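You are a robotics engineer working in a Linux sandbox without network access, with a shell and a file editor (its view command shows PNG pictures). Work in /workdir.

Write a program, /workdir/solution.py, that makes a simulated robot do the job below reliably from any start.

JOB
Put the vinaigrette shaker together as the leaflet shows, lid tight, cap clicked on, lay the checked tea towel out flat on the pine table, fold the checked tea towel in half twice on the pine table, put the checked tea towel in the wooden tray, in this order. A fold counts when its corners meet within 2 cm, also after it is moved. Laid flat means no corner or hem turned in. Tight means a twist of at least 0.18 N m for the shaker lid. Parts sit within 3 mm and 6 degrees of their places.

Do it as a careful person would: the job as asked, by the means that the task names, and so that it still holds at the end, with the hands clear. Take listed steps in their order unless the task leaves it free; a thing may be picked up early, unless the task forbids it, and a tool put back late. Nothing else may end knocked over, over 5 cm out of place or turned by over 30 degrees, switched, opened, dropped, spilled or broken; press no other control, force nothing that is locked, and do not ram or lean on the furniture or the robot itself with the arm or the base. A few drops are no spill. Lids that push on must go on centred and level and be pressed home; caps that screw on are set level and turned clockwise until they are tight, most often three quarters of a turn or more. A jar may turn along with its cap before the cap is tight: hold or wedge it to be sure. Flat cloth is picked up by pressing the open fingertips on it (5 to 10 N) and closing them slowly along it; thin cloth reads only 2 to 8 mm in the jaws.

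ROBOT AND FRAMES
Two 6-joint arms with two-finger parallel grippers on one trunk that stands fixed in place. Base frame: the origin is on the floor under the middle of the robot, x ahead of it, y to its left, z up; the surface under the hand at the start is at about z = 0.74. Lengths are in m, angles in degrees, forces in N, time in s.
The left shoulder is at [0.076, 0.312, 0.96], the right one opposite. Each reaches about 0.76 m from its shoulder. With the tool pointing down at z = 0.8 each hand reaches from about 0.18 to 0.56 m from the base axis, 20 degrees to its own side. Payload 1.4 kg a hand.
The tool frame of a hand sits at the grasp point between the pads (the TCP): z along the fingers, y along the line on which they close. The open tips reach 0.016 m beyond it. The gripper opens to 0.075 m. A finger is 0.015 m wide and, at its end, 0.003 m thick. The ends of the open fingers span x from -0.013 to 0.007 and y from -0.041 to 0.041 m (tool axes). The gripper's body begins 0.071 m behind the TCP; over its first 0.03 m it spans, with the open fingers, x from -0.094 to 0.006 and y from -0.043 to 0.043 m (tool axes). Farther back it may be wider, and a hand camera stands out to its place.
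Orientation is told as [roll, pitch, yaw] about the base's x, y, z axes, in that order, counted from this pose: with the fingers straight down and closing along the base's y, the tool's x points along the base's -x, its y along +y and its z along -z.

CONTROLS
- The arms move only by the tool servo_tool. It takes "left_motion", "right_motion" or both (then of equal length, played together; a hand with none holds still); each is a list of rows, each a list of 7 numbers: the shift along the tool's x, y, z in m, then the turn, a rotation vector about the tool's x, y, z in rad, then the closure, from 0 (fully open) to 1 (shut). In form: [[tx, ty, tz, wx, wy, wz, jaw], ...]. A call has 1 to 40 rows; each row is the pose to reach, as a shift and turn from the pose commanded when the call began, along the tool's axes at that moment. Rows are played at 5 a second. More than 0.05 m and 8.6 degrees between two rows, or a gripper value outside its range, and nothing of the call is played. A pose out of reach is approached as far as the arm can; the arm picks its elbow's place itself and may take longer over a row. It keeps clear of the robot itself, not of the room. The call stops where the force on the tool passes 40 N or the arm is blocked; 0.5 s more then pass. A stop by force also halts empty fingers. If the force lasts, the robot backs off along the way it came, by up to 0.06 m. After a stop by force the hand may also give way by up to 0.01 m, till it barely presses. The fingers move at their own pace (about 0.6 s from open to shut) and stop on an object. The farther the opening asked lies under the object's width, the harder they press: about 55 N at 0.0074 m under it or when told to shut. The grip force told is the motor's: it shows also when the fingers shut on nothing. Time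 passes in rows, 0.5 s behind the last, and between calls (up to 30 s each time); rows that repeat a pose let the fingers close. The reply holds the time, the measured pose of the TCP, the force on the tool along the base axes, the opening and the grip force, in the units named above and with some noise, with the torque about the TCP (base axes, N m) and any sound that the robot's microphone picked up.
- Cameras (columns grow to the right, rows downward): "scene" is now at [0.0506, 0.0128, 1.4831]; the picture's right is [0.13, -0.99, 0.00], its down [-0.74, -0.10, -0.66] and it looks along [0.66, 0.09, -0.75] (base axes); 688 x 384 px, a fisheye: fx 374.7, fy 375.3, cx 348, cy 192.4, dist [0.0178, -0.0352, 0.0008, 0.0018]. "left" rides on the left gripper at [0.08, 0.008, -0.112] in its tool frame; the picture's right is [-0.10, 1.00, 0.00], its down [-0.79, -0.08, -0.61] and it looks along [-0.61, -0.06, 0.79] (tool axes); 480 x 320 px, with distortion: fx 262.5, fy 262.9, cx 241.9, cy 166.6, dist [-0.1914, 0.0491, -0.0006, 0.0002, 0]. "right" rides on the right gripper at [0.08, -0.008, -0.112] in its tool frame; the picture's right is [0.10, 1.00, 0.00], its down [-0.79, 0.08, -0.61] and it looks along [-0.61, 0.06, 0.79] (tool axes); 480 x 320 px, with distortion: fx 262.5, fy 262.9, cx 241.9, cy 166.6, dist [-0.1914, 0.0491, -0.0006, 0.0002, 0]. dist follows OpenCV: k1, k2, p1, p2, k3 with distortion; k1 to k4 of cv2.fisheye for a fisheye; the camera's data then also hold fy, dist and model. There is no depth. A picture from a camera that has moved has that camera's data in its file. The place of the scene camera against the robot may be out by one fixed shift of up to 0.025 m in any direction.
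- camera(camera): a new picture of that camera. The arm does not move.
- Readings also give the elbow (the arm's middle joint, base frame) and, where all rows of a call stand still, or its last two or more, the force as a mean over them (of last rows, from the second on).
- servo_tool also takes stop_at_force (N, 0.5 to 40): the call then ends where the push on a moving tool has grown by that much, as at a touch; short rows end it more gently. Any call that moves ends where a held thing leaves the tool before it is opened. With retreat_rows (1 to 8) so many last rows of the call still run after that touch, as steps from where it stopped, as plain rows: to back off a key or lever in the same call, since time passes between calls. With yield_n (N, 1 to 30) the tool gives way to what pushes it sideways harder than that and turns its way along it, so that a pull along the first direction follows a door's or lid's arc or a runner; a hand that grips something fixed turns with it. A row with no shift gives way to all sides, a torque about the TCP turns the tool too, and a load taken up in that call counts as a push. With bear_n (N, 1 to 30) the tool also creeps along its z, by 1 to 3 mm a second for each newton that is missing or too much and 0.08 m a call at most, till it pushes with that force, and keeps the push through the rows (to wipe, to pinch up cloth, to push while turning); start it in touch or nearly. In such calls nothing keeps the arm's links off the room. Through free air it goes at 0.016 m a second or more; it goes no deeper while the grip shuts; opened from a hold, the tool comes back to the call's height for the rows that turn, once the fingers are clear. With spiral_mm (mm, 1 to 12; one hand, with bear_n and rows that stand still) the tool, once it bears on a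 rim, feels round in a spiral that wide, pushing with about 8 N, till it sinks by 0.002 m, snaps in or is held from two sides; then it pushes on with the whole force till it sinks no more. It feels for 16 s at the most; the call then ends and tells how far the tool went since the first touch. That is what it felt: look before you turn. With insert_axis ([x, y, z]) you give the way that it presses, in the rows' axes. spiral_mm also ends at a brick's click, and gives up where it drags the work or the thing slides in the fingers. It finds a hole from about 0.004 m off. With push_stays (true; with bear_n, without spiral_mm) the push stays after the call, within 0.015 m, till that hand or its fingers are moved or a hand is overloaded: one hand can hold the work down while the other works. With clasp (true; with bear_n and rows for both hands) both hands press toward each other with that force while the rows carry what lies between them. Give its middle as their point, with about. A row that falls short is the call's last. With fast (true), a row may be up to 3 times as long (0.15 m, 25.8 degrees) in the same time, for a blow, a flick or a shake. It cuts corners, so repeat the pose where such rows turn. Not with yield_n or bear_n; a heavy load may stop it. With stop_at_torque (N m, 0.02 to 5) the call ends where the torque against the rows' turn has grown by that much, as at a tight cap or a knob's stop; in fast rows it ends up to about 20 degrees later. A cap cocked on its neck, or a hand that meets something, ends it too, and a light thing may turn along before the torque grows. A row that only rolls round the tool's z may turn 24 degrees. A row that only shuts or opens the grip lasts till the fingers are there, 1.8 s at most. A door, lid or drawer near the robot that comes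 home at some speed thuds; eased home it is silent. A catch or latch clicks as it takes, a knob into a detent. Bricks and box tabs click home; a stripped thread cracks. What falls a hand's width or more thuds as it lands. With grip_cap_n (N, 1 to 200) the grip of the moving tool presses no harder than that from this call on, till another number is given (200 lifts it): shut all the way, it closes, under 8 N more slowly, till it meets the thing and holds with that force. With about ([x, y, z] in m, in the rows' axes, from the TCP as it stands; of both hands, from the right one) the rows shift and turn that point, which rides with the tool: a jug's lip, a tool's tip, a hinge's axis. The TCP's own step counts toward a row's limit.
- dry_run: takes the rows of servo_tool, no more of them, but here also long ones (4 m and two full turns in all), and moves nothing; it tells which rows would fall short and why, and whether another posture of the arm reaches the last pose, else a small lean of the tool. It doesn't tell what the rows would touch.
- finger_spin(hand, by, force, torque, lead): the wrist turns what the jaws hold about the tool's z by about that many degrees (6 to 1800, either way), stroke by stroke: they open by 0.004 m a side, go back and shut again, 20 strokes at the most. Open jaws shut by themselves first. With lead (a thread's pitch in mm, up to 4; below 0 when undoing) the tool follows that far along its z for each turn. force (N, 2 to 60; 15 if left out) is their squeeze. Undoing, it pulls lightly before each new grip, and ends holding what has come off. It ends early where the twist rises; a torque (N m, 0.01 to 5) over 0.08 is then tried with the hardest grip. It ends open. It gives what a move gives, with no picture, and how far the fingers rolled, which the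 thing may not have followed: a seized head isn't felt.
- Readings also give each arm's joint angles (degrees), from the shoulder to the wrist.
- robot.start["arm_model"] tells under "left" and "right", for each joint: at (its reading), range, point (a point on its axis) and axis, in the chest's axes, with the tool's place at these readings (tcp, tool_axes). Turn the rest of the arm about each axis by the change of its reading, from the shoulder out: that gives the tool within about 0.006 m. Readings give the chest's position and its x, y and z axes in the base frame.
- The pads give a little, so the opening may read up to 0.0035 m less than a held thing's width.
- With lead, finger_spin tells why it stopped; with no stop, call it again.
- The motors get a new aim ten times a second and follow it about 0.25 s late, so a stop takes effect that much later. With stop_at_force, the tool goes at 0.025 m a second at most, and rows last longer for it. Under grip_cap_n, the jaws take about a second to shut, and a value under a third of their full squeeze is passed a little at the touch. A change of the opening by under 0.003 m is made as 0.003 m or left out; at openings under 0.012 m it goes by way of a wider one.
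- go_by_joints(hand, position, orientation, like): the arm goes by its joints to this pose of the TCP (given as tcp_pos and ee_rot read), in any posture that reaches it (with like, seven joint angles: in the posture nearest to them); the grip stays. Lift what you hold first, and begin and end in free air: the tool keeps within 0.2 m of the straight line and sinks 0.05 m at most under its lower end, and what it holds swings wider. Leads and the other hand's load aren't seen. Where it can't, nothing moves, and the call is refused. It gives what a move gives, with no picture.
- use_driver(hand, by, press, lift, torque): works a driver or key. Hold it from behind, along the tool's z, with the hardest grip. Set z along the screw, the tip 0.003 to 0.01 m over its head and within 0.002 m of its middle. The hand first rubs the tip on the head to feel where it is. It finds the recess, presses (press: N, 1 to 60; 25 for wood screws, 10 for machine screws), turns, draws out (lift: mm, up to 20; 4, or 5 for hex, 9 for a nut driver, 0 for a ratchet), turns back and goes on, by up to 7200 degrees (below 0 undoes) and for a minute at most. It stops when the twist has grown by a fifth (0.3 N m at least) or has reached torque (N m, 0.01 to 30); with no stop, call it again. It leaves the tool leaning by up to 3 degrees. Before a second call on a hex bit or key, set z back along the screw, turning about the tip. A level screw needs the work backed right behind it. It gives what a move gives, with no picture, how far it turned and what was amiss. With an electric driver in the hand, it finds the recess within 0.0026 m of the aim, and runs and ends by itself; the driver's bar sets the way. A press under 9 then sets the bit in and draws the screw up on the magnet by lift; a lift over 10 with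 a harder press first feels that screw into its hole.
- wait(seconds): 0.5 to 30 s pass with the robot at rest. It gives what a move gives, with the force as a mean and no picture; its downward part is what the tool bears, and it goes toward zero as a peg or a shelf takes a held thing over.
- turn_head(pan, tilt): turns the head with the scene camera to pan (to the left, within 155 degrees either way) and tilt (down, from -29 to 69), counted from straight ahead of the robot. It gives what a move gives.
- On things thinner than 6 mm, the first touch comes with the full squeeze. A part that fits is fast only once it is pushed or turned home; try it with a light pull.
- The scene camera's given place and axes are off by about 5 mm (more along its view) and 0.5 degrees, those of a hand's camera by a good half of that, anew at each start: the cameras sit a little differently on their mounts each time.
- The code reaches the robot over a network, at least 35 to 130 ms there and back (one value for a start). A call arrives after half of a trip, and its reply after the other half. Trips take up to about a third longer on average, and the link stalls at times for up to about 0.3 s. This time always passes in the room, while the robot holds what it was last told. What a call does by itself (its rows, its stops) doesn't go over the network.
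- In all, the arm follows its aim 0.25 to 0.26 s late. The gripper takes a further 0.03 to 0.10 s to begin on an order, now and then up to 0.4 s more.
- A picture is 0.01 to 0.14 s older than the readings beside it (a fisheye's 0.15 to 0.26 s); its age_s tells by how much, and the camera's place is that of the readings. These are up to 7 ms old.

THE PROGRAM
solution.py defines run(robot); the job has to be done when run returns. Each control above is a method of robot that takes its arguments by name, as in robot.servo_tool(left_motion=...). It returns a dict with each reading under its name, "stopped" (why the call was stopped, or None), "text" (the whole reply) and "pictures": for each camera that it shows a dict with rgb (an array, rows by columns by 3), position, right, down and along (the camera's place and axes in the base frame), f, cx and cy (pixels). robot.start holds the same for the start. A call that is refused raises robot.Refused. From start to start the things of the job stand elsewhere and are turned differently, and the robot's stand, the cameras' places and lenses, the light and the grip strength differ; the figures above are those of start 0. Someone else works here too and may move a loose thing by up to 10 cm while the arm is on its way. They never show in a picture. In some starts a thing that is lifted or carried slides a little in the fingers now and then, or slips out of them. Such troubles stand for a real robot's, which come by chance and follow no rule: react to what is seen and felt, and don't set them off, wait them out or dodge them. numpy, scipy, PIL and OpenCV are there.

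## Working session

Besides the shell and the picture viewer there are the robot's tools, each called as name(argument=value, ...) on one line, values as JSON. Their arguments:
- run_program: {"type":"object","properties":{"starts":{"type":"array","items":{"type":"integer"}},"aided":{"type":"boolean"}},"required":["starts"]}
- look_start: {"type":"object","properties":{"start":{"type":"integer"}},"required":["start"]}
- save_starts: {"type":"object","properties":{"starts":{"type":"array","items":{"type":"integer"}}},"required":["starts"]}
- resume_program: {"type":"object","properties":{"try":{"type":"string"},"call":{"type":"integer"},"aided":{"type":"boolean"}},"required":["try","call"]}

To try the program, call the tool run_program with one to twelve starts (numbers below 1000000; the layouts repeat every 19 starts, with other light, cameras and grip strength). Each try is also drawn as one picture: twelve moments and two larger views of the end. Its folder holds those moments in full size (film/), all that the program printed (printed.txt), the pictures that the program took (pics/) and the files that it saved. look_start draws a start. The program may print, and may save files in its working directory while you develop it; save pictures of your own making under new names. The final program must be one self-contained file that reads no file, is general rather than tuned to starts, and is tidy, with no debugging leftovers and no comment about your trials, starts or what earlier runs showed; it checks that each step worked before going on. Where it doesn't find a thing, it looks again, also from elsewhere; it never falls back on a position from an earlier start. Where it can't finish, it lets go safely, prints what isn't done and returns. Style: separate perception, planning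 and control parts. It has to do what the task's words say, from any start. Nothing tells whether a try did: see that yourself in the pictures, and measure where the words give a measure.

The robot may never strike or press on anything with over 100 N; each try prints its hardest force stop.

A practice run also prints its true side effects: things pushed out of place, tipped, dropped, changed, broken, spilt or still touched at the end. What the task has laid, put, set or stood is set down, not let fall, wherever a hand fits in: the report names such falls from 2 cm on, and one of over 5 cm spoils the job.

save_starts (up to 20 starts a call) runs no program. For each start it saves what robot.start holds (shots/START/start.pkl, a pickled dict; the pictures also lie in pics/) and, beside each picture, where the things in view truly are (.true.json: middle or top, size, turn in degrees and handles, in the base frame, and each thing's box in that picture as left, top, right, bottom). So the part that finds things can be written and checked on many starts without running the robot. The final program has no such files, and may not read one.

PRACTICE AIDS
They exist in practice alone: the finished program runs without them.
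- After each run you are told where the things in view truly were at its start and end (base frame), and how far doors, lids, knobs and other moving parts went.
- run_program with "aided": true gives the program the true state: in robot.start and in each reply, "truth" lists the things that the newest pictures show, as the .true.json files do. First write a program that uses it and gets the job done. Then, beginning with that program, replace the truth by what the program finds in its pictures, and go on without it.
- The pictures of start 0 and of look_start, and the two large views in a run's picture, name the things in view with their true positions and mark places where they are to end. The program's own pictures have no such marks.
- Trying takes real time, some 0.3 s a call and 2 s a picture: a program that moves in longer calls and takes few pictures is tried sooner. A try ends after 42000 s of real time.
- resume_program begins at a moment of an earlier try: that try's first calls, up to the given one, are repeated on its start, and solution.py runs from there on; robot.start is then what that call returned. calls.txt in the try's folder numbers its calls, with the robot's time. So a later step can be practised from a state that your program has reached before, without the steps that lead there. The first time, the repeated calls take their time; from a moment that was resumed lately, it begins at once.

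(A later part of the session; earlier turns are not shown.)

```bash
cd /workdir/dev; cat src/52_shaker.py
```

```text
def holds(arm, kind):
    return 1.6 * kind.radius - 0.003 < arm.opening < 2 * kind.radius + 0.004


class PartHandler:
    """Finds, carries and sets down the shaker's parts with the left hand."""

    def __init__(self, rig, layout, views):
        self.rig, self.arm, self.layout = rig, rig.left, layout
        self.parts = find_parts((BOTTLE, STRAINER, LID, CAP), views, layout)
        self.held = None

    def room(self, *without):
        return Room(self.layout, [part for kind, part in self.parts.items() if kind not in without])

    def shot(self):
        return Cues(self.rig.look(self.arm), self.layout)

    def shots_of(self, part):
        shots = []
        for pose in close_viewpoints(self.arm, part, self.room()):
            self.rig.travel(self.arm, pose, hold=3, gap=WIDEST)
            shots.append(self.shot())
        return shots

    def search(self, kind):
        """Looks for a part all over the table, then from other places."""
        views = []
        for wide in (False, True):
            for pose in search_viewpoints(self.arm, self.layout.board, wide):
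                self.rig.travel(self.arm, pose, hold=3)
                views.append(self.rig.look(self.arm))
            park(self.rig, self.arm)
            views.append(self.rig.look())
            others = [part for part in self.parts.values() if part.pose.p[2] < TABLE + 0.05]
            found = find_parts([kind], views, self.layout, others)
            if found:
                return found[kind]
        raise Trouble(f"the {kind.name} is not to be found")

    def locate(self, kind):
        """Measures a loose part from close by, and searches for it if it is not where it was."""
        for _ in range(3):
            part = self.parts.pop(kind, None) or self.search(kind)
            part, support = fit_either_way(part, self.shots_of(part), self.layout.board)
            trace("located", kind.name, support, part.middle, part.tilt, verdict(part))  #DBG
            if support > kind.doubt:
                self.parts[kind] = part
                return part
        raise Trouble(f"the {kind.name} cannot be made out")

    def grasp(self, kind, pose):
        """Takes hold of a part with the tool at this pose, after a last look at it."""
        rig, arm, part = self.rig, self.arm, self.parts[kind]
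        if pose is None:
            raise Trouble(f"there is no way to take the {kind.name}")
        rig.travel(arm, pose.raised(0.04), hold=3, gap=gap_for(kind))
        spread = vec(4, 4, 4 if part.tilt > 60 else 2 if kind is SHAKER else 0.5, 1, 1)
        seen, support = fit_part(part, [self.shot()], spread, (8, 5, 3, 2))
        shift = at_height(seen.middle - part.middle, 0)
        trace("last look", support, (seen.middle - part.middle) * 1000)  #DBG
        if support < 0.7 * kind.doubt or norm(shift) > 0.01:
            raise Trouble(f"the {kind.name} is no longer where it was")
        pose = pose.shifted(shift)
        rig.straight({arm: pose.raised(0.006)}, pace=0.012)
        rig.settle({arm: pose.raised(0.006)}, within=0.0025)
        rig.straight({arm: pose}, least=3)
        grip = arm.pose.inverse().then(part.pose.shifted(shift))
        rig.grip([arm], 0, hold=7, grip_cap_n=GRASPS[kind].force)
        trace("gripped", arm.opening, (arm.pose.p - pose.p) * 1000)  #DBG
        if not holds(arm, kind):
            self.let_go(kind)
            raise Trouble(f"the {kind.name} is not in the fingers as it should be")
        self.held = Part(kind, centred(grip, kind))
        del self.parts[kind]

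    def pick(self, kind, pose):
        self.grasp(kind, pose)
        self.rig.straight({self.arm: self.arm.target.raised(0.04)}, pace=0.012)

    def in_hand(self, hand=None):
        return Part(self.held.kind, (hand or self.arm.pose).then(self.held.pose))

    def measure_held(self, shot):
        """Brings the place of the held part in the fingers up to date."""
        part = self.in_hand(shot.view.hand)
        seen, support = fit_held(part, shot)
        trace("held", support, shot.view.hand.to_local(seen.middle) * 1000, angle_between(seen.axis, part.axis), verdict(seen))  #DBG
        if support > 0.7 * part.kind.doubt:
            self.held = Part(part.kind, shot.view.hand.inverse().then(seen.pose))

    def carry(self, goal, target=None, roll=None):
        """Brings the held part over its goal, which lies on the part `target` if one is given.

        Looks at both there and returns the tool's pose that sets it down.
        """
        kind, room = self.held.kind, self.room(target.kind) if target else self.room()
        for rise in (0.06 if target else 0.03, None):
            pose = plan_placing(self.arm, self.held.pose, goal, room, roll)
            if pose is None:
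                raise Trouble(f"there is no way to set the {kind.name} down")
            if rise is None:
                return pose
            roll = self.arm.joints_for(pose)[5]
            self.rig.travel(self.arm, overhead(self.arm, pose, pose.p[2] + rise), hold=3)
            shot = self.shot()
            self.measure_held(shot)
            if target:
                shot.hide(self.in_hand(shot.view.hand))
                seen, support = fit_part(target, [shot], vec(3, 3, 0.3, 0.1, 0.1), (8, 5, 3, 2))
                shift = at_height(seen.middle - target.middle, 0)
                trace("target", support, shift * 1000, verdict(seen))  #DBG
                if support < 0.6 * target.kind.doubt or norm(shift) > 0.01:
                    raise Trouble(f"the {target.kind.name} is no longer where it was")
                goal = Part(kind, goal.pose.shifted(shift))

    def lower(self, pose, force, above=0.012):
        """Goes down through a pose till the tool bears on something. Returns its height over the pose."""
        rig, arm = self.rig, self.arm
        rig.straight({arm: pose.raised(above)}, pace=0.012)
        rig.settle({arm: pose.raised(above)})
        for height in np.arange(above - 0.004, -0.02, -0.004):
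            rig.straight({arm: pose.raised(height)}, pace=0.004, free=False)
            if arm.force[2] > force:
                break
        trace("lowered", (arm.pose.p - pose.p) * 1000, arm.force)  #DBG
        return arm.pose.p[2] - pose.p[2]

    def push(self, force):
        """Presses straight down from where the tool bears."""
        arm = self.arm
        here = arm.target.raised(arm.pose.p[2] - arm.target.p[2]) if not arm.load.any() else arm.target
        self.rig.follow({arm: [here]}, push={arm: -UP * force}, least=4)
        trace("pushed", (arm.pose.p - here.p) * 1000, arm.force)  #DBG

    def slip_on(self, pose, above):
        """Lowers the held part over a neck; where it catches on the rim, tries a little aside."""
        for ahead, aside in ((0, 0), (1, 0), (-1, 0), (0, 1), (0, -1)):
            shift = at_height(pose.R @ vec(ahead, aside, 0), 0) * 0.0025
            if self.lower(pose.shifted(shift), 5, above) < 0.006:
                return
        raise Trouble(f"the {self.held.kind.name} catches on the rim")

    def let_go(self, kind):
        rig, arm = self.rig, self.arm
        if self.held:
            self.parts[kind], self.held = self.in_hand(), None
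        rig.relax(arm)
        rig.grip([arm], gap_for(kind), rows=3)
        rig.straight({arm: leant_into_reach(arm, arm.target.backed(0.03).raised(0.015), 1) or arm.target}, pace=0.012)

    def put(self, goal):
        """Sets the held part down on the table or the board."""
        self.lower(self.carry(goal), 4)
        self.let_go(goal.kind)
        self.parts[goal.kind] = goal


class ShakerJob(PartHandler):
    """Assembles the shaker; the right hand holds the bottle for the last twist."""

    TIGHT = 0.28

    def steps(self):
        return [("stand the bottle up", self.stand_bottle), ("put the strainer in", self.insert_strainer),
                ("put the lid on", self.start_lid), ("tighten the lid", self.tighten_lid),
                ("click the cap on", self.fit_cap)]

    def free_hands(self):
        """Sets down whatever is held, so that a step can be begun again."""
        rig, arm = self.rig, self.arm
        if rig.right.gap < WIDEST:
            self.release_bottle()
        if self.held and holds(arm, self.held.kind):
            rig.travel(arm, overhead(arm, arm.target))
            self.put(standing(self.held.kind, plan_site(arm, self.room(), self.in_hand())))
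        self.held = None
        rig.grip([arm], WIDEST)
        rig.travel(arm, parking(arm))

    def stand_bottle(self):
        bottle = self.locate(BOTTLE)
        room = self.room(BOTTLE)
        site = plan_site(self.arm, room, bottle)
        if bottle.tilt > 60 and plan_raising(self.arm, bottle, site, room) is None:
            grasp, pose = plan_relaying(self.arm, bottle, site, room) or (None, None)
            self.pick(BOTTLE, grasp)
            self.rig.travel(self.arm, pose.raised(0.03))
            self.lower(pose, 4)
            self.let_go(BOTTLE)
            bottle = self.locate(BOTTLE)
        if bottle.tilt > 5 or norm(bottle.pose.p - site) > 0.02:
            self.pick(BOTTLE, plan_raising(self.arm, bottle, site, room) if bottle.tilt > 60
                      else plan_grasp(self.arm, bottle, room))
            self.put(standing(BOTTLE, site))

    def base(self, kind):
        """The bottle with what is on it so far, freshly measured."""
        base = self.locate(kind)
        if base.tilt > 5:
            raise Trouble(f"the {kind.name} does not stand")
        return base

    def join(self, base, part, whole):
        """Takes note that a part has become one with its base."""
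        del self.parts[base.kind], self.parts[part.kind]
        self.parts[whole] = standing(whole, at_height(part.pose.p, base.pose.p[2]))

    def bring(self, seat, target, roll=None):
        """Fetches a part and returns the tool's pose that seats it, with the part held over that."""
        part = self.locate(seat.kind)
        self.pick(seat.kind, plan_grasp(self.arm, part, self.room(seat.kind)))
        return self.carry(seat, target, roll)

    def inspect(self, seat):
        """The part that was fitted to this seat, with how far it lies off: sideways and upward."""
        self.parts.pop(seat.kind, None)
        part, support = fit_part(seat, self.shots_of(seat), vec(6, 6, 5, 10, 10))
        offset = part.middle - seat.middle
        trace("inspected", seat.kind.name, support, offset * 1000, part.tilt, verdict(part))  #DBG
        if support < 0.85 * seat.kind.doubt:
            raise Trouble(f"the {seat.kind.name} is not on the shaker")
        self.parts[seat.kind] = part
        return part, norm(offset[:2]), offset[2]

    def press(self, part, force, gap):
        """Presses a fitted part with the fingertips, one of them on its higher side."""
        arm = self.arm
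        out = arm.outward(part.top)
        yaw = out + wrap(bearing(part.axis) + 90 - out, 180) * (part.tilt > 3)
        pose = reaching(arm, part.top, yaw).backed(0.016)
        self.rig.travel(arm, pose.raised(0.025), gap=gap, grip_cap_n=10)
        self.lower(pose, 4)
        self.push(force)
        self.rig.relax(arm)
        self.rig.straight({arm: pose.raised(0.03)}, pace=0.012)

    def press_home(self, seat, forces, gap):
        for force in (*forces, None):
            part, aside, above = self.inspect(seat)
            if aside < 0.004 and above < 0.0018 and part.tilt < 5:
                return part
            if force is None or aside > 0.01:
                raise Trouble(f"the {seat.kind.name} does not go home")
            self.press(part, force, gap)

    def insert_strainer(self):
        bottle = self.base(BOTTLE)
        seat = standing(STRAINER, bottle.at(STRAINER_SEAT))
        self.lower(self.bring(seat, bottle), 5, above=0.017)
        self.let_go(STRAINER)
        self.join(bottle, self.press_home(seat, (14, 20, 25), 0.026), OPEN_SHAKER)

    def run_down(self):
        """One stroke of the held lid, pressed so that the bottle does not turn along."""
        rig, arm = self.rig, self.arm
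        self.push(18)
        z0 = arm.pose.p[2]  #DBG
        rig.follow({arm: screwing(arm, self.in_hand(arm.target).middle, 2 * STROKE) or [arm.target]}, push={arm: -UP * 18})
        trace("stroke", (arm.pose.p[2] - z0) * 1000, arm.q[5], arm.force, arm.torque)  #DBG
        self.let_go(self.held.kind)

    def start_lid(self):
        bottle = self.base(OPEN_SHAKER)
        seat = standing(LID, bottle.at(LID_SEAT + 1.5 * THREAD_PITCH))
        self.slip_on(self.bring(seat, bottle, -STROKE), 0.024)
        self.run_down()
        lid, _, above = self.inspect(seat)
        if above > 0.003 or lid.tilt > 6:
            raise Trouble("the lid sits cocked")
        self.join(bottle, lid, SHAKER)

    def take_by_lid(self):
        point = self.base(SHAKER).at(GRASPS[SHAKER].height + 0.002)
        self.grasp(SHAKER, screwing_grasp(self.arm, point))

    def tighten_lid(self):
        """Runs the lid down, then lifts the shaker to where the right hand can hold the bottle."""
        rig, left, right = self.rig, self.rig.left, self.rig.right
        self.take_by_lid()
        self.run_down()
        self.take_by_lid()
        rig.straight({left: left.target.raised(0.04)}, pace=0.012)
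        rig.travel(left, screwing_grasp(left, MEETING))
        hold = bottle_hold(right, self.in_hand())
        rig.follow({right: [hold.backed(0.07).raised(0.06), hold.backed(0.07)]}, gap=WIDEST)
        rig.straight({right: hold}, pace=0.015)
        rig.grip([right], 0, hold=7, grip_cap_n=40)
        trace("holding", right.opening, right.force, left.force, left.torque, right.torque)  #DBG
        if not holds(right, BOTTLE):
            raise Trouble("the right hand has not got hold of the bottle")
        tight = any(self.twist(regrip) for regrip in (False, True, True))
        self.release_bottle()
        self.put(standing(SHAKER, plan_stand(left, self.room())))
        if not tight:
            raise Trouble("the lid does not come tight")

    def twist(self, regrip):
        """Turns the lid in small steps against the right hand. Tells whether both felt it come tight."""
        rig, left, right = self.rig, self.rig.left, self.rig.right
        if regrip:
            rig.grip([left], WIDEST, rows=2)
            rig.follow({left: screwing(left, self.in_hand(left.target).middle, -STROKE - left.q[5])})
            rig.grip([left], 0, hold=7)
        idle = np.array([left.torque[2], -right.torque[2]])
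        while poses := screwing(left, self.in_hand(left.target).middle, 5):
            rig.follow({left: poses}, free=False)
            twist = np.array([left.torque[2], -right.torque[2]]) - idle
            trace("twist", left.q[5], twist, level=1 if twist.max() > 0.15 else 2)  #DBG
            if twist.min() > self.TIGHT:
                rig.follow({left: screwing(left, self.in_hand(left.target).middle, -4)}, free=False)
                return True
        return False

    def release_bottle(self):
        rig, right = self.rig, self.rig.right
        rig.grip([right], WIDEST, rows=3)
        rig.straight({right: right.target.backed(0.07)}, pace=0.015)
        rig.follow({right: [right.target.raised(0.06), parking(right)]})

    def fit_cap(self):
        shaker = self.base(SHAKER)
        seat = standing(CAP, shaker.at(CAP_SEAT))
        self.slip_on(self.bring(seat, shaker), 0.02)
        self.rig.sounds.clear()
        for force in (12, 18, 24, 30):
            clicked = self.clicked()
            self.push(force)
            if clicked:
                break
        self.let_go(CAP)
        cap, aside, above = self.inspect(seat)
        if aside < 0.004 and not self.clicked():
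            self.press(cap, 33, 0.0)
            cap, aside, above = self.inspect(seat)
        if aside > 0.004 or above > 0.003 and not self.clicked():
            raise Trouble("the cap does not go home")
        self.join(shaker, cap, SHAKER)

    def clicked(self):
        return any("snap" in sound or "click" in sound for sound in self.rig.sounds)
```

```bash
cd /workdir/dev; python3 - <<'EOF'
from fake import *
rig=FakeRig('030_start62','laid'); print(type(rig.extra),[type(e) for e in rig.extra]); layout,parts,sp=rig.extra; print({k.name:p.middle for k,p in parts.items()},sp)
ims=[]
for k in range(19):
    s=pickle.load(open(f'/workdir/shots/{k}/start.pkl','rb')); ims.append(s['pictures']['scene']['rgb'][:, 100:620])
show(ims,4,0.8)
EOF
./t.sh 087_start62 | head -20; cat src/23_layout.py
```

```text
<class 'tuple'> [<class 'sol_dev.Layout'>, <class 'dict'>, <class 'sol_dev.Slab'>]
{'shaker': array([0.387, 0.421, 0.81 ])} Slab(centre=array([ 0.4  , -0.045]), yaw=-4, size=(np.float64(0.3331124567227628), np.float64(0.4726561898927261)))
[380] sheet [365, 502] -1.3 [414, -44, 740]
[389] pressed [([-4, 0, -2], (8.4)), ([-3, 2, 8], (11.6))]
[395] level left [(-0.91, -8), (-0.91, -11), (-0.91, -13), (-1.01, 1), (-1.01, -1), (-1.01, 2), (-1.01, 5)] 9.4
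[395] level right [(0.38, 28), (0.97, 19), (1.37, 10), (1.37, 18), (1.86, -17), (1.86, -14), (1.86, -4)] 11.9
[397] miss left [[-1, -4, -1], [-5, -9]]
[398] miss right [[2, -4], [-6, -11]]
[399] [0.0024, 0.0024]
[399] checkpoint held1
[399] carry 0.242 [(1, 1, -92, 0), (1, 1, 89, 0)]
[400] carry 0.244 [(3, 3, -92, 0), (2, 2, 89, 0)]
[401] carry 0.252 [(7, 7, -90, 0), (7, 7, 90, 0)]
[404] hang [[492, -294, 43], [509, 203, 57], [504, 197, 43], [495, -286, 35]] [([11, 6, 7], {}), ([5, -10, 4], {})]
[404] [[500, 193, 199], [485, -285, 196]]
[404] carry 0.247 [(1, 1, -90, 0), (1, 1, 90, 0)]
[407] down [[485, -294, 12], [497, 202, 16], [492, 196, 1], [489, -286, 5]] [([6, 8, -1], {}), ([7, -7, 5], {})]
[407] carry 0.227 [(6, 4, -90, 0), (6, 2, 90, 0)]
[410] landed [[463, -296, 1], [469, 203, 6], [486, 198, 1], [474, -289, 1]] [([1, 7, 1], {}), ([1, -7, 1], {})]
[410] c1-c0 [6, 499, 5] c2-c3 [12, 487, 0] c3-c0 [11, 7, 0] max 499 499 open 0.48 top 0.763
[414] opened [[463, -295, 1], [469, 203, 6], [486, 197, 1], [474, -289, 1]] [([1, 3, -2], {}), ([4, -3, 1], {})]
[418] fold1 c1-c0 [6, 498, 5] c2-c3 [12, 486, 0] c3-c0 [11, 6, 0] max 498 498 open 0.51 top 0.755


def largest_piece(mask, weight=None):
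    labels, count = ndimage.label(mask)
    if not count:
        return mask
    return labels == 1 + np.argmax(ndimage.sum(mask if weight is None else weight, labels, range(1, count + 1)))


def convex_hull(mask):
    hull = np.zeros(mask.shape, np.uint8)
    if mask.any():
        cv2.fillConvexPoly(hull, cv2.convexHull(cv2.findNonZero(mask.astype(np.uint8))), 1)
    return hull > 0


def towel_mask(view, grid, white_ground, board=None, z=TABLE + 0.002):
    """The cells that the towel covers.

    Over `white_ground` only its red tells it from the rest; over the cells of the `board`, its warmer white too.
    """
    colours, reach = Colours(view), round(0.016 / grid.cell)
    lit = view.from_above((colours.brightness > 0.2).astype(np.float32), grid, z) > 0.9
    cloth, red, blue = (view.from_above(cue, grid, z) for cue in (colours.cloth, colours.red, colours.blue))
    checks = lit & (cloth > 0.55) & (red > 0.075)
    body = grown(grown(checks, reach), -reach)
    body = largest_piece(grown(grown(body, -1), 1))
    if board is not None and (board & lit & ~grown(body, reach)).sum() > 50 and body.any():
        levels = np.median(blue[board & lit & ~grown(body, reach)]), np.percentile(blue[body], 90)
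        white_ground = white_ground & ~(board & (blue < np.mean(levels)) & (levels[0] > levels[1] + 0.07))
    mask = body | lit & (cloth > 0.55) & (red > -0.06) & grown(body, 2 * reach) & ~white_ground
    return ndimage.binary_fill_holes(largest_piece(grown(grown(mask, -2), 2) | body, body))


class Layout:
    """What stays put on the table, as maps on the WORKTOP grid."""

    def __init__(self, view, board, tray):
        self.board, self.tray = board, tray
        colours, points = Colours(view), WORKTOP.points(TABLE)
        cloth = view.from_above(colours.cloth, WORKTOP)
        lit = view.from_above(colours.brightness, WORKTOP) > 0.35
        pine = grown(grown(lit & (cloth < 0.45), -3), 3)
        rows = pine[(points[:, 0, 0] > 0.2) & (points[:, 0, 0] < 0.6)].mean(0) > 0.15
        self.table = convex_hull(np.tile(rows, (len(points), 1)))
        on_board = board.distance(points) < 0.008
        towel = towel_mask(view, WORKTOP, on_board | (points[..., 0] > 0.6))
        paper = grown(grown(lit & (cloth > 0.7) & self.table & (points[..., 0] > 0.56) & ~grown(towel, 1), -9), 9)
        self.leaflet = convex_hull(largest_piece(paper)) if paper.sum() > 300 else points[..., 0] > 0.62
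        self.leaflet = convex_hull(self.leaflet | np.roll(self.leaflet, 2, 0) & (points[..., 0] > 0.6))
        self.heap = towel_mask(view, WORKTOP, np.ones(WORKTOP.shape, bool))
        self.bare = self.table & ~self.leaflet & (tray.distance(points) > 0)
        self.bare[[0, -1]] = self.bare[:, [0, -1]] = False
        self.heights = np.maximum.reduce([
            BOARD_HEIGHT * (board.distance(points) < 0),
            TRAY_HEIGHT * (abs(tray.distance(points) + 0.003) < 0.008),
            np.minimum(3.2 * WORKTOP.cell * ndimage.distance_transform_edt(self.leaflet) + 0.03, 0.27) * self.leaflet])

    @staticmethod
    def at(points, image):
        """The values of a WORKTOP map under these points."""
        cells = np.moveaxis(WORKTOP.cells(points), -1, 0)
        return ndimage.map_coordinates(image.astype(np.float32), cells, order=0, mode="nearest")

    def towel(self, view, grid):
        points = grid.points(0)
        edge = self.board.distance(points)
        white = (edge < 0.005) | (self.at(points, grown(self.leaflet, 1) | ~self.table) > 0)
        return towel_mask(view, grid, white, edge < -0.004)
```

View /workdir/view/a.png

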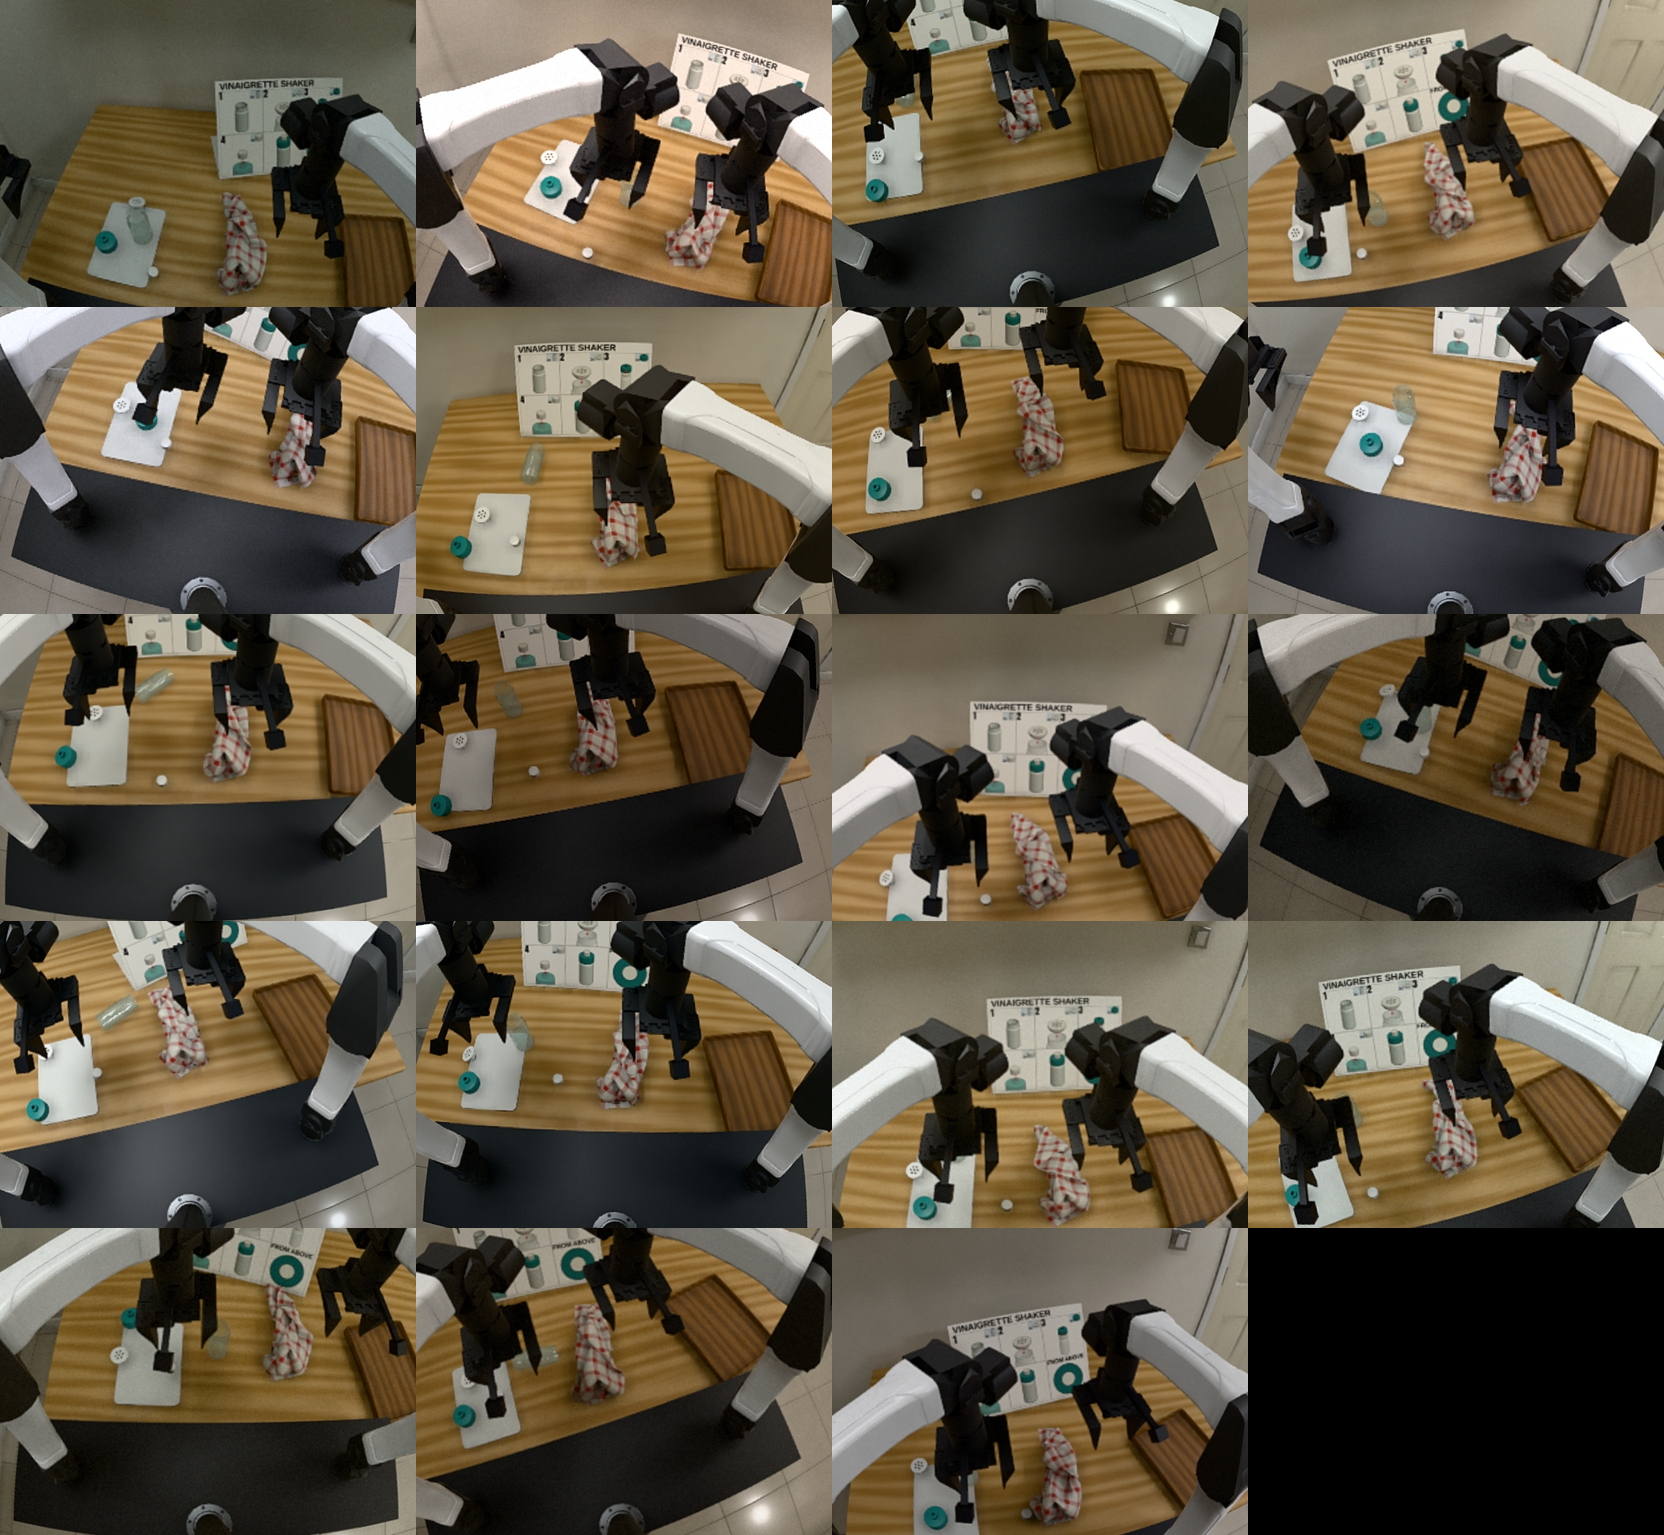

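```bash
cd /workdir/dev; python3 - <<'EOF'
s=open('xs.py').read()
s=s[:s.index('def swivel')]+s[s.index('def nose'):s.index('def holdS')]
s=s.replace("    rig.relax(L,R); job.release(L,R); job.withdraw()\n","")
s=s.replace("; away(job,'fold1')","")
s+='''def unsag(job,arm): return fingertips(arm)-UP*job.sag[arm]
def slide(job,x,y,pull=3):
    rig=job.rig; L,R=rig.arms; st={a:station_of(a) for a in rig.arms}; shift=at_height(vec(x,y,0)-st[R].point,0)
    job.carry({a:[replace(s,point=s.point+UP*0.01+shift*k,lean=s.lean*0) for k in (0.1,1)] for a,s in st.items()},pace=0.015,push={a:vec(0,a.side*pull,0) for a in rig.arms})
    job.carry({a:[replace(s,point=s.point+shift+UP*0.007*(a is L),lean=s.lean*0)] for a,s in st.items()},pace=0.008,push={a:np.zeros(3) for a in rig.arms})
    job.release(L); job.carry({R:[replace(station_of(R),lean=heading(110)*25)]}); spy('slid',None); trace(*gaps()); cp(job,'slid',(st[R].yaw,list(job.sag.values())))
def holdS(job,yawR,w=0.178,inset=0.03,gap=0.07):
    rig=job.rig; L,R=rig.arms; tip=at_height(fingertips(R),TABLE)+vec(w-0.012,-0.012,0)
    corner,n=job.survey().corner_at(Corner(tip,heading(135)),0.03); trace('scene',n,mm(corner.tip-tip),near_truth(corner.tip))
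    nose(job,L,corner,[(0,-45),(1,-60),(1,-30),(2,-75),(2,-15)],corner.inward*inset,gap)
    line=fingertips(L)-fingertips(R); state=(0.0,(w,0.5),list(job.sag.values()),(station_of(L).yaw,yawR),line,inset); cp(job,'held2',state); return state
def layS(job,state,P=(0.46,-0.10),turn=45,more=0.01,floor=0.010,leans=(20,25),pull=2):
    rig=job.rig; L,R=rig.arms; yaw,(w,l),sag,yaws,line,inset=state; job.sag=dict(zip(rig.arms,sag)); job.holding=set(rig.arms); l*=0.985; span=norm(line[:2])
    way,side=heading(yaw+turn+90),heading(yaw+turn); yaws={a:y+turn for a,y in zip(rig.arms,yaws)}; drop=l-0.015; P=vec(P,TABLE); lean={L:heading(-60)*leans[0],R:heading(90)*leans[1]}
    st=lambda a,u,h: Station(P+way*u+side*a.side*span/2+UP*(h+job.sag[a]*(h<0.1)),yaws[a],lean[a]); push={a:side*a.side*pull for a in rig.arms}
    s0={a:station_of(a) for a in rig.arms}
    job.carry({a:[replace(s0[a],point=at_height(s0[a].point+vec(0,0.01,0),TABLE+0.06)),st(a,0.06,0.3),st(a,0.0,drop+0.04),st(a,-0.03,drop+0.03)] for a in rig.arms},hold=8,pace=0.022); spy('hang',None); trace(mm(norm(C()-fingertips(L))))
    apex=drop-l/2-more
    job.carry({a:[st(a,0.007,drop-0.014)]+[st(a,drop-draping(h,0.008)-0.01*h/drop,h) for h in np.linspace(drop-0.04,apex,7)] for a in rig.arms},pace=0.015); spy('apex',None); trace(*gaps()); cp(job,'apex',state)
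    cloth=job.survey(); ends={a:cloth.corner_at(Corner(P+side*a.side*w*0.47,heading(bearing(way)+45*a.side)),0.06)[0] for a in rig.arms}; trace('ends',[(mm(e.tip),near_truth(e.tip)) for e in ends.values()])
    off={L:unit(way-side)*inset,R:way*0.012+side*0.012}
    def at(a,h):
        pins={b:ends[b].tip+off[b] for b in rig.arms}; pins[R]=pins[L]+unit(pins[R]-pins[L])*min(span,norm(pins[R]-pins[L]))
        return replace(st(a,0,h),point=pins[a]+way*(draping(h,0.02)-draping(floor,0.02))+UP*(h+job.sag[a]))
    job.carry({a:[replace(st(a,l/2-0.03,apex)),at(a,0.16),at(a,0.11),at(a,0.07)] for a in rig.arms},pace=0.015,hold=3)
    for a in rig.arms:
        seen,n=job.glance(a,ends[a].tip).corner_at(ends[a],0.03); trace('under',a.name,n,mm(seen.tip-ends[a].tip),near_truth(seen.tip,0.05)); ends[a]=seen
    job.carry({a:[at(a,0.04),at(a,0.02)] for a in rig.arms},pace=0.01); rig.settle({a:a.target for a in rig.arms},within=0.002,tries=2)
    job.carry({a:[at(a,floor)] for a in rig.arms},pace=0.005); spy('landed',L,R); trace(*gaps()); cp(job,'landed')
    job.release(L,R,gap=0.035); job.withdraw(); away(job,'fold2')
'''
open('xt.py','w').write(s)
EOF
./mk.sh xt.py 030_start62 laid 'foldM(job,d=0.002,centre=(0.38,-0.045),yaw=0); slide(job,0.265,-0.15); layS(job,holdS(job,station_of(R).yaw))'
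python3 fk.py 030_start62 laid 2>&1 | tail -20
```

```text
resume 030_start62 call 379
Traceback (most recent call last):
  File "/workdir/dev/fk.py", line 7, in <module>
    import time; t0=time.time(); body(None); print(time.time()-t0,[l[10:] for l in sol_dev.LOG["lines"] if "carry" in l]); print("rows",rig.rows)
                                 ~~~~^^^^^^
  File "<string>", line 110, in body
  File "<string>", line 87, in holdS
  File "<string>", line 73, in nose
  File "/tmp/sol_dev.py", line 2351, in plan
    raise Trouble(f"the {arm.name} hand cannot get at the towel")
sol_dev.Trouble: the left hand cannot get at the towel
```

```bash
cd /workdir/dev; cat > e4.py <<'EOF'
from fake import *
exec(open('xt.py').read())
run,cpn='030_start62','laid'
rig=FakeRig(run,cpn); layout,parts,spread=rig.extra; job=Folder(rig,layout,parts.values()); job.parts=parts; rig.room=job.room
n=rig.L['states'][cpn][0]; rig.view=[v for v in rig.L['views'] if v.fisheye and v.call<=n+1][-1]; sol_dev.TRUTH.update(rig.view.truth)
L,R=rig.arms; foldM(job,d=0.002,centre=(0.38,-0.045),yaw=0); slide(job,0.265,-0.15); print(station_of(R),station_of(L))
tip=at_height(fingertips(R),TABLE)+vec(0.166,-0.012,0)+heading(135)*0.03; print(tip)
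for yaw in (-45,-75,-15):
  for pitch in (0,16,24,32,40):
    pose=tips_at(tip,tool_axes(yaw,pitch)); m=L.margin(pose)
    if m>0: print(yaw,pitch,round(m),round(job.room.clearance(pose,0.07),3),round(body_gap(L,L.joints_for(pose)),3),round(arm_gap(rig.arms,{L:pose}),3))
EOF
python3 e4.py
```

```text
Station(point=array([ 0.265, -0.15 ,  0.752]), yaw=89.97922054516111, lean=array([-6.323, 14.714,  0.   ])) Station(point=array([0.274, 0.312, 0.809]), yaw=-89.99525715214936, lean=array([-1.366,  1.956,  0.   ]))
[ 0.41  -0.141  0.74 ]
-45 24 23 0.008 0.109 -0.074
-45 32 41 0.008 0.102 -0.078
-45 40 53 0.008 0.097 -0.06
-75 24 20 0.008 0.157 -0.057
-75 32 37 0.008 0.157 -0.05
-75 40 50 0.008 0.145 -0.033
-15 24 15 0.008 0.08 -0.079
-15 32 31 0.008 0.07 -0.089
-15 40 43 0.008 0.063 -0.083
```

```bash
cd /workdir/dev; cat > e5.py <<'EOF'
from e2 import *
layout=unplain(lay[0][1]); room=Room(layout,[],heap=False)
layout.board.centre=layout.board.centre+vec(0,0.4); room.distance=lambda p: min(platform_gaps(p).min(),0.03)
def scan(K,T,end,yaw,hem):
    # end: centre of the strip's end; K keeps the crease; hem=+1: hems far
    u=heading(yaw); inw=heading(yaw-90*K.side); c=vec(end,TABLE)
    kp=c-hem*u*0.08+inw*0.012+UP*0.012; tip=c+hem*u*0.089; bis=unit(inw-hem*u)
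    O=opts(T,tip+bis*0.03,[(abs(t)/15,bearing(bis)+side+t) for side in (0,180) for t in (0,15,-15,30,-30)],room,0.07)[:12]
    Ks=[]
    for mag,d in [(0,0)]+list(itertools.product((15,30,45),range(0,360,45))):
        R_=rotation(np.cross(heading(d)*mag,UP))@tool_axes(bearing(inw)); p=Pose(kp-R_@TIPS,R_)
        if K.margin(p)>4 and body_gap(K,K.joints_for(p))>0 and room.clearance(p,0)>0.005: Ks.append(((mag/25)**2,p,mag,d))
    for t,k in sorted(itertools.product(O,Ks),key=lambda p:p[0][0]+p[1][0]):
        g=arm_gap(rig.arms,{T:t[1],K:k[1]})
        if g>0.027: return f'{t[0]+k[0]:.1f} T{t[2]},{t[3]} K{k[2]},{k[3]}'
    return f'-({len(O)},{len(Ks)})'
for hem in (1,-1):
  for y in (-0.2,-0.15,-0.1,-0.05,0,0.05):
    print('R keeps hem',hem,'y',y,[ (x,yaw,scan(R,L,(x,y),yaw,hem)) for x,yaw in ((0.34,0),(0.38,0),(0.36,20),(0.36,-15))])
EOF
time python3 e5.py
```

```text
R keeps hem 1 y -0.2 [(0.34, 0, '-(12,16)'), (0.38, 0, '-(9,18)'), (0.36, 20, '-(12,14)'), (0.36, -15, '-(9,18)')]
R keeps hem 1 y -0.15 [(0.34, 0, '-(12,16)'), (0.38, 0, '-(12,18)'), (0.36, 20, '-(12,16)'), (0.36, -15, '-(12,18)')]
R keeps hem 1 y -0.1 [(0.34, 0, '-(12,15)'), (0.38, 0, '-(12,18)'), (0.36, 20, '6.5 T-10,6 K45,90'), (0.36, -15, '-(12,17)')]
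R keeps hem 1 y -0.05 [(0.34, 0, '-(12,14)'), (0.38, 0, '-(12,17)'), (0.36, 20, '4.9 T-25,0 K45,90'), (0.36, -15, '-(12,16)')]
R keeps hem 1 y 0 [(0.34, 0, '-(12,13)'), (0.38, 0, '-(12,15)'), (0.36, 20, '4.5 T-25,0 K45,90'), (0.36, -15, '-(12,15)')]
R keeps hem 1 y 0.05 [(0.34, 0, '-(12,12)'), (0.38, 0, '-(12,13)'), (0.36, 20, '4.5 T-25,0 K45,90'), (0.36, -15, '-(12,11)')]
R keeps hem -1 y -0.2 [(0.34, 0, '-(12,18)'), (0.38, 0, '-(12,17)'), (0.36, 20, '-(12,17)'), (0.36, -15, '6.8 T-165,0 K45,90')]
R keeps hem -1 y -0.15 [(0.34, 0, '-(12,18)'), (0.38, 0, '-(12,14)'), (0.36, 20, '-(12,17)'), (0.36, -15, '4.8 T-150,0 K45,90')]
R keeps hem -1 y -0.1 [(0.34, 0, '-(12,17)'), (0.38, 0, '-(12,13)'), (0.36, 20, '-(12,15)'), (0.36, -15, '4.8 T-150,0 K45,90')]
R keeps hem -1 y -0.05 [(0.34, 0, '-(12,14)'), (0.38, 0, '-(12,12)'), (0.36, 20, '-(12,12)'), (0.36, -15, '4.8 T-150,0 K45,90')]
R keeps hem -1 y 0 [(0.34, 0, '-(12,11)'), (0.38, 0, '-(12,9)'), (0.36, 20, '-(12,8)'), (0.36, -15, '4.8 T-150,0 K45,90')]
R keeps hem -1 y 0.05 [(0.34, 0, '-(12,9)'), (0.38, 0, '-(12,7)'), (0.36, 20, '-(12,7)'), (0.36, -15, '4.8 T-150,0 K45,90')]
real	0m8.395s
user	0m8.536s
sys	0m0.044s
```

```bash
cd /workdir/dev; cat > e6.py <<'EOF'
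from e2 import *
layout=unplain(lay[0][1]); room=Room(layout,[],heap=False)
layout.board.centre=layout.board.centre+vec(0,0.4); room.distance=lambda p: min(platform_gaps(p).min(),0.03)
def scan(end,yaw,hem,far):
    u=heading(yaw); inw=heading(yaw+90); c=vec(end,TABLE); near=rig.other(far)
    K,T=(near,far) if hem>0 else (far,near)
    kp=c-hem*u*0.08+inw*0.016; tip=c+hem*u*0.089; bis=unit(inw-hem*u)
    r=pair({T:(tip+bis*0.03,[(abs(t)/15,bearing(bis)+side+t) for side in (0,180) for t in (0,15,-15,30,-30)]),K:(kp,[(abs(t)/10,yaw+side+t) for side in (90,-90) for t in (0,15,-15)])},room,0.06)
    return r if isinstance(r,list) else f'{r[0]} '+' '.join(f'{a}{y},{p}' for a,y,p in r[1])
for hem,far in ((1,R),(-1,R),(1,L)):
  for y in (-0.15,-0.1,-0.05,0,0.05):
    print('hem',hem,'far',far.name,'y',y,[ (x,yaw,scan((x,y),yaw,hem,far)) for x,yaw in ((0.34,0),(0.38,0),(0.36,20),(0.36,-20))])
EOF
time python3 e6.py
```

```text
hem 1 far right y -0.15 [(0.34, 0, '3.8 r-45,-18 l-90,12'), (0.38, 0, '4.6 r-45,-18 l-90,24'), (0.36, 20, '7.2 r-40,-18 l-70,30'), (0.36, -20, '3.2 r-65,-12 l-110,0')]
hem 1 far right y -0.1 [(0.34, 0, '3.8 r-45,-18 l-90,12'), (0.38, 0, '4.8 r-45,-18 l-90,24'), (0.36, 20, '7.2 r-40,-18 l-70,30'), (0.36, -20, '3.2 r-65,-12 l-110,0')]
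hem 1 far right y -0.05 [(0.34, 0, '3.7 r-45,-18 l-90,6'), (0.38, 0, '6.4 r-60,-18 l-105,12'), (0.36, 20, '7.4 r-40,-18 l-70,30'), (0.36, -20, '3.3 r-65,-12 l-110,0')]
hem 1 far right y 0 [(0.34, 0, '3.7 r-45,-18 l-90,6'), (0.38, 0, '6.1 r-60,-12 l-105,6'), (0.36, 20, [40, 30]), (0.36, -20, '3.3 r-65,-12 l-110,0')]
hem 1 far right y 0.05 [(0.34, 0, '5.4 r-60,-24 l-90,0'), (0.38, 0, '8.8 r-75,-30 l-105,-6'), (0.36, 20, [19, 34]), (0.36, -20, '3.4 r-65,-12 l-110,0')]
hem -1 far right y -0.15 [(0.34, 0, [40, 40]), (0.38, 0, '4.8 l-150,-6 r-90,-12'), (0.36, 20, [40, 40]), (0.36, -20, '6.5 l-155,-6 r-95,0')]
hem -1 far right y -0.1 [(0.34, 0, '7.0 l-120,12 r-75,-24'), (0.38, 0, '5.2 l-150,-6 r-90,-6'), (0.36, 20, [40, 40]), (0.36, -20, '6.8 l-155,0 r-95,-30')]
hem -1 far right y -0.05 [(0.34, 0, '7.0 l-135,12 r-75,-30'), (0.38, 0, '5.4 l-135,-6 r-75,-18'), (0.36, 20, '7.1 l-145,6 r-70,-30'), (0.36, -20, '7.6 l-155,0 r-95,-30')]
hem -1 far right y 0 [(0.34, 0, '7.1 l-135,12 r-75,-30'), (0.38, 0, '5.0 l-135,-6 r-75,-12'), (0.36, 20, '7.1 l-145,6 r-70,-30'), (0.36, -20, [40, 22])]
hem -1 far right y 0.05 [(0.34, 0, '7.4 l-135,6 r-75,-24'), (0.38, 0, '5.5 l-135,-12 r90,30'), (0.36, 20, '7.2 l-145,6 r-70,-30'), (0.36, -20, [40, 18])]
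hem 1 far left y -0.15 [(0.34, 0, '10.8 l-75,42 r-90,-30'), (0.38, 0, '10.5 l-75,42 r-90,-30'), (0.36, 20, '9.3 l-55,36 r-70,-30'), (0.36, -20, [16, 40])]
hem 1 far left y -0.1 [(0.34, 0, '10.9 l-75,36 r-90,-30'), (0.38, 0, '11.3 l-75,42 r-90,-30'), (0.36, 20, '9.4 l-55,36 r-70,-30'), (0.36, -20, [24, 37])]
hem 1 far left y -0.05 [(0.34, 0, '12.9 l-75,42 r-75,-36'), (0.38, 0, [30, 40]), (0.36, 20, '9.4 l-55,36 r-70,-30'), (0.36, -20, [30, 33])]
hem 1 far left y 0 [(0.34, 0, [40, 35]), (0.38, 0, '13.5 l-75,42 r-75,-36'), (0.36, 20, '6.7 l5,-12 r-70,-18'), (0.36, -20, [40, 30])]
hem 1 far left y 0.05 [(0.34, 0, [40, 31]), (0.38, 0, [40, 28]), (0.36, 20, '5.8 l-10,-12 r-70,-12'), (0.36, -20, [40, 24])]
real	0m30.852s
user	0m30.965s
sys	0m0.058s
```

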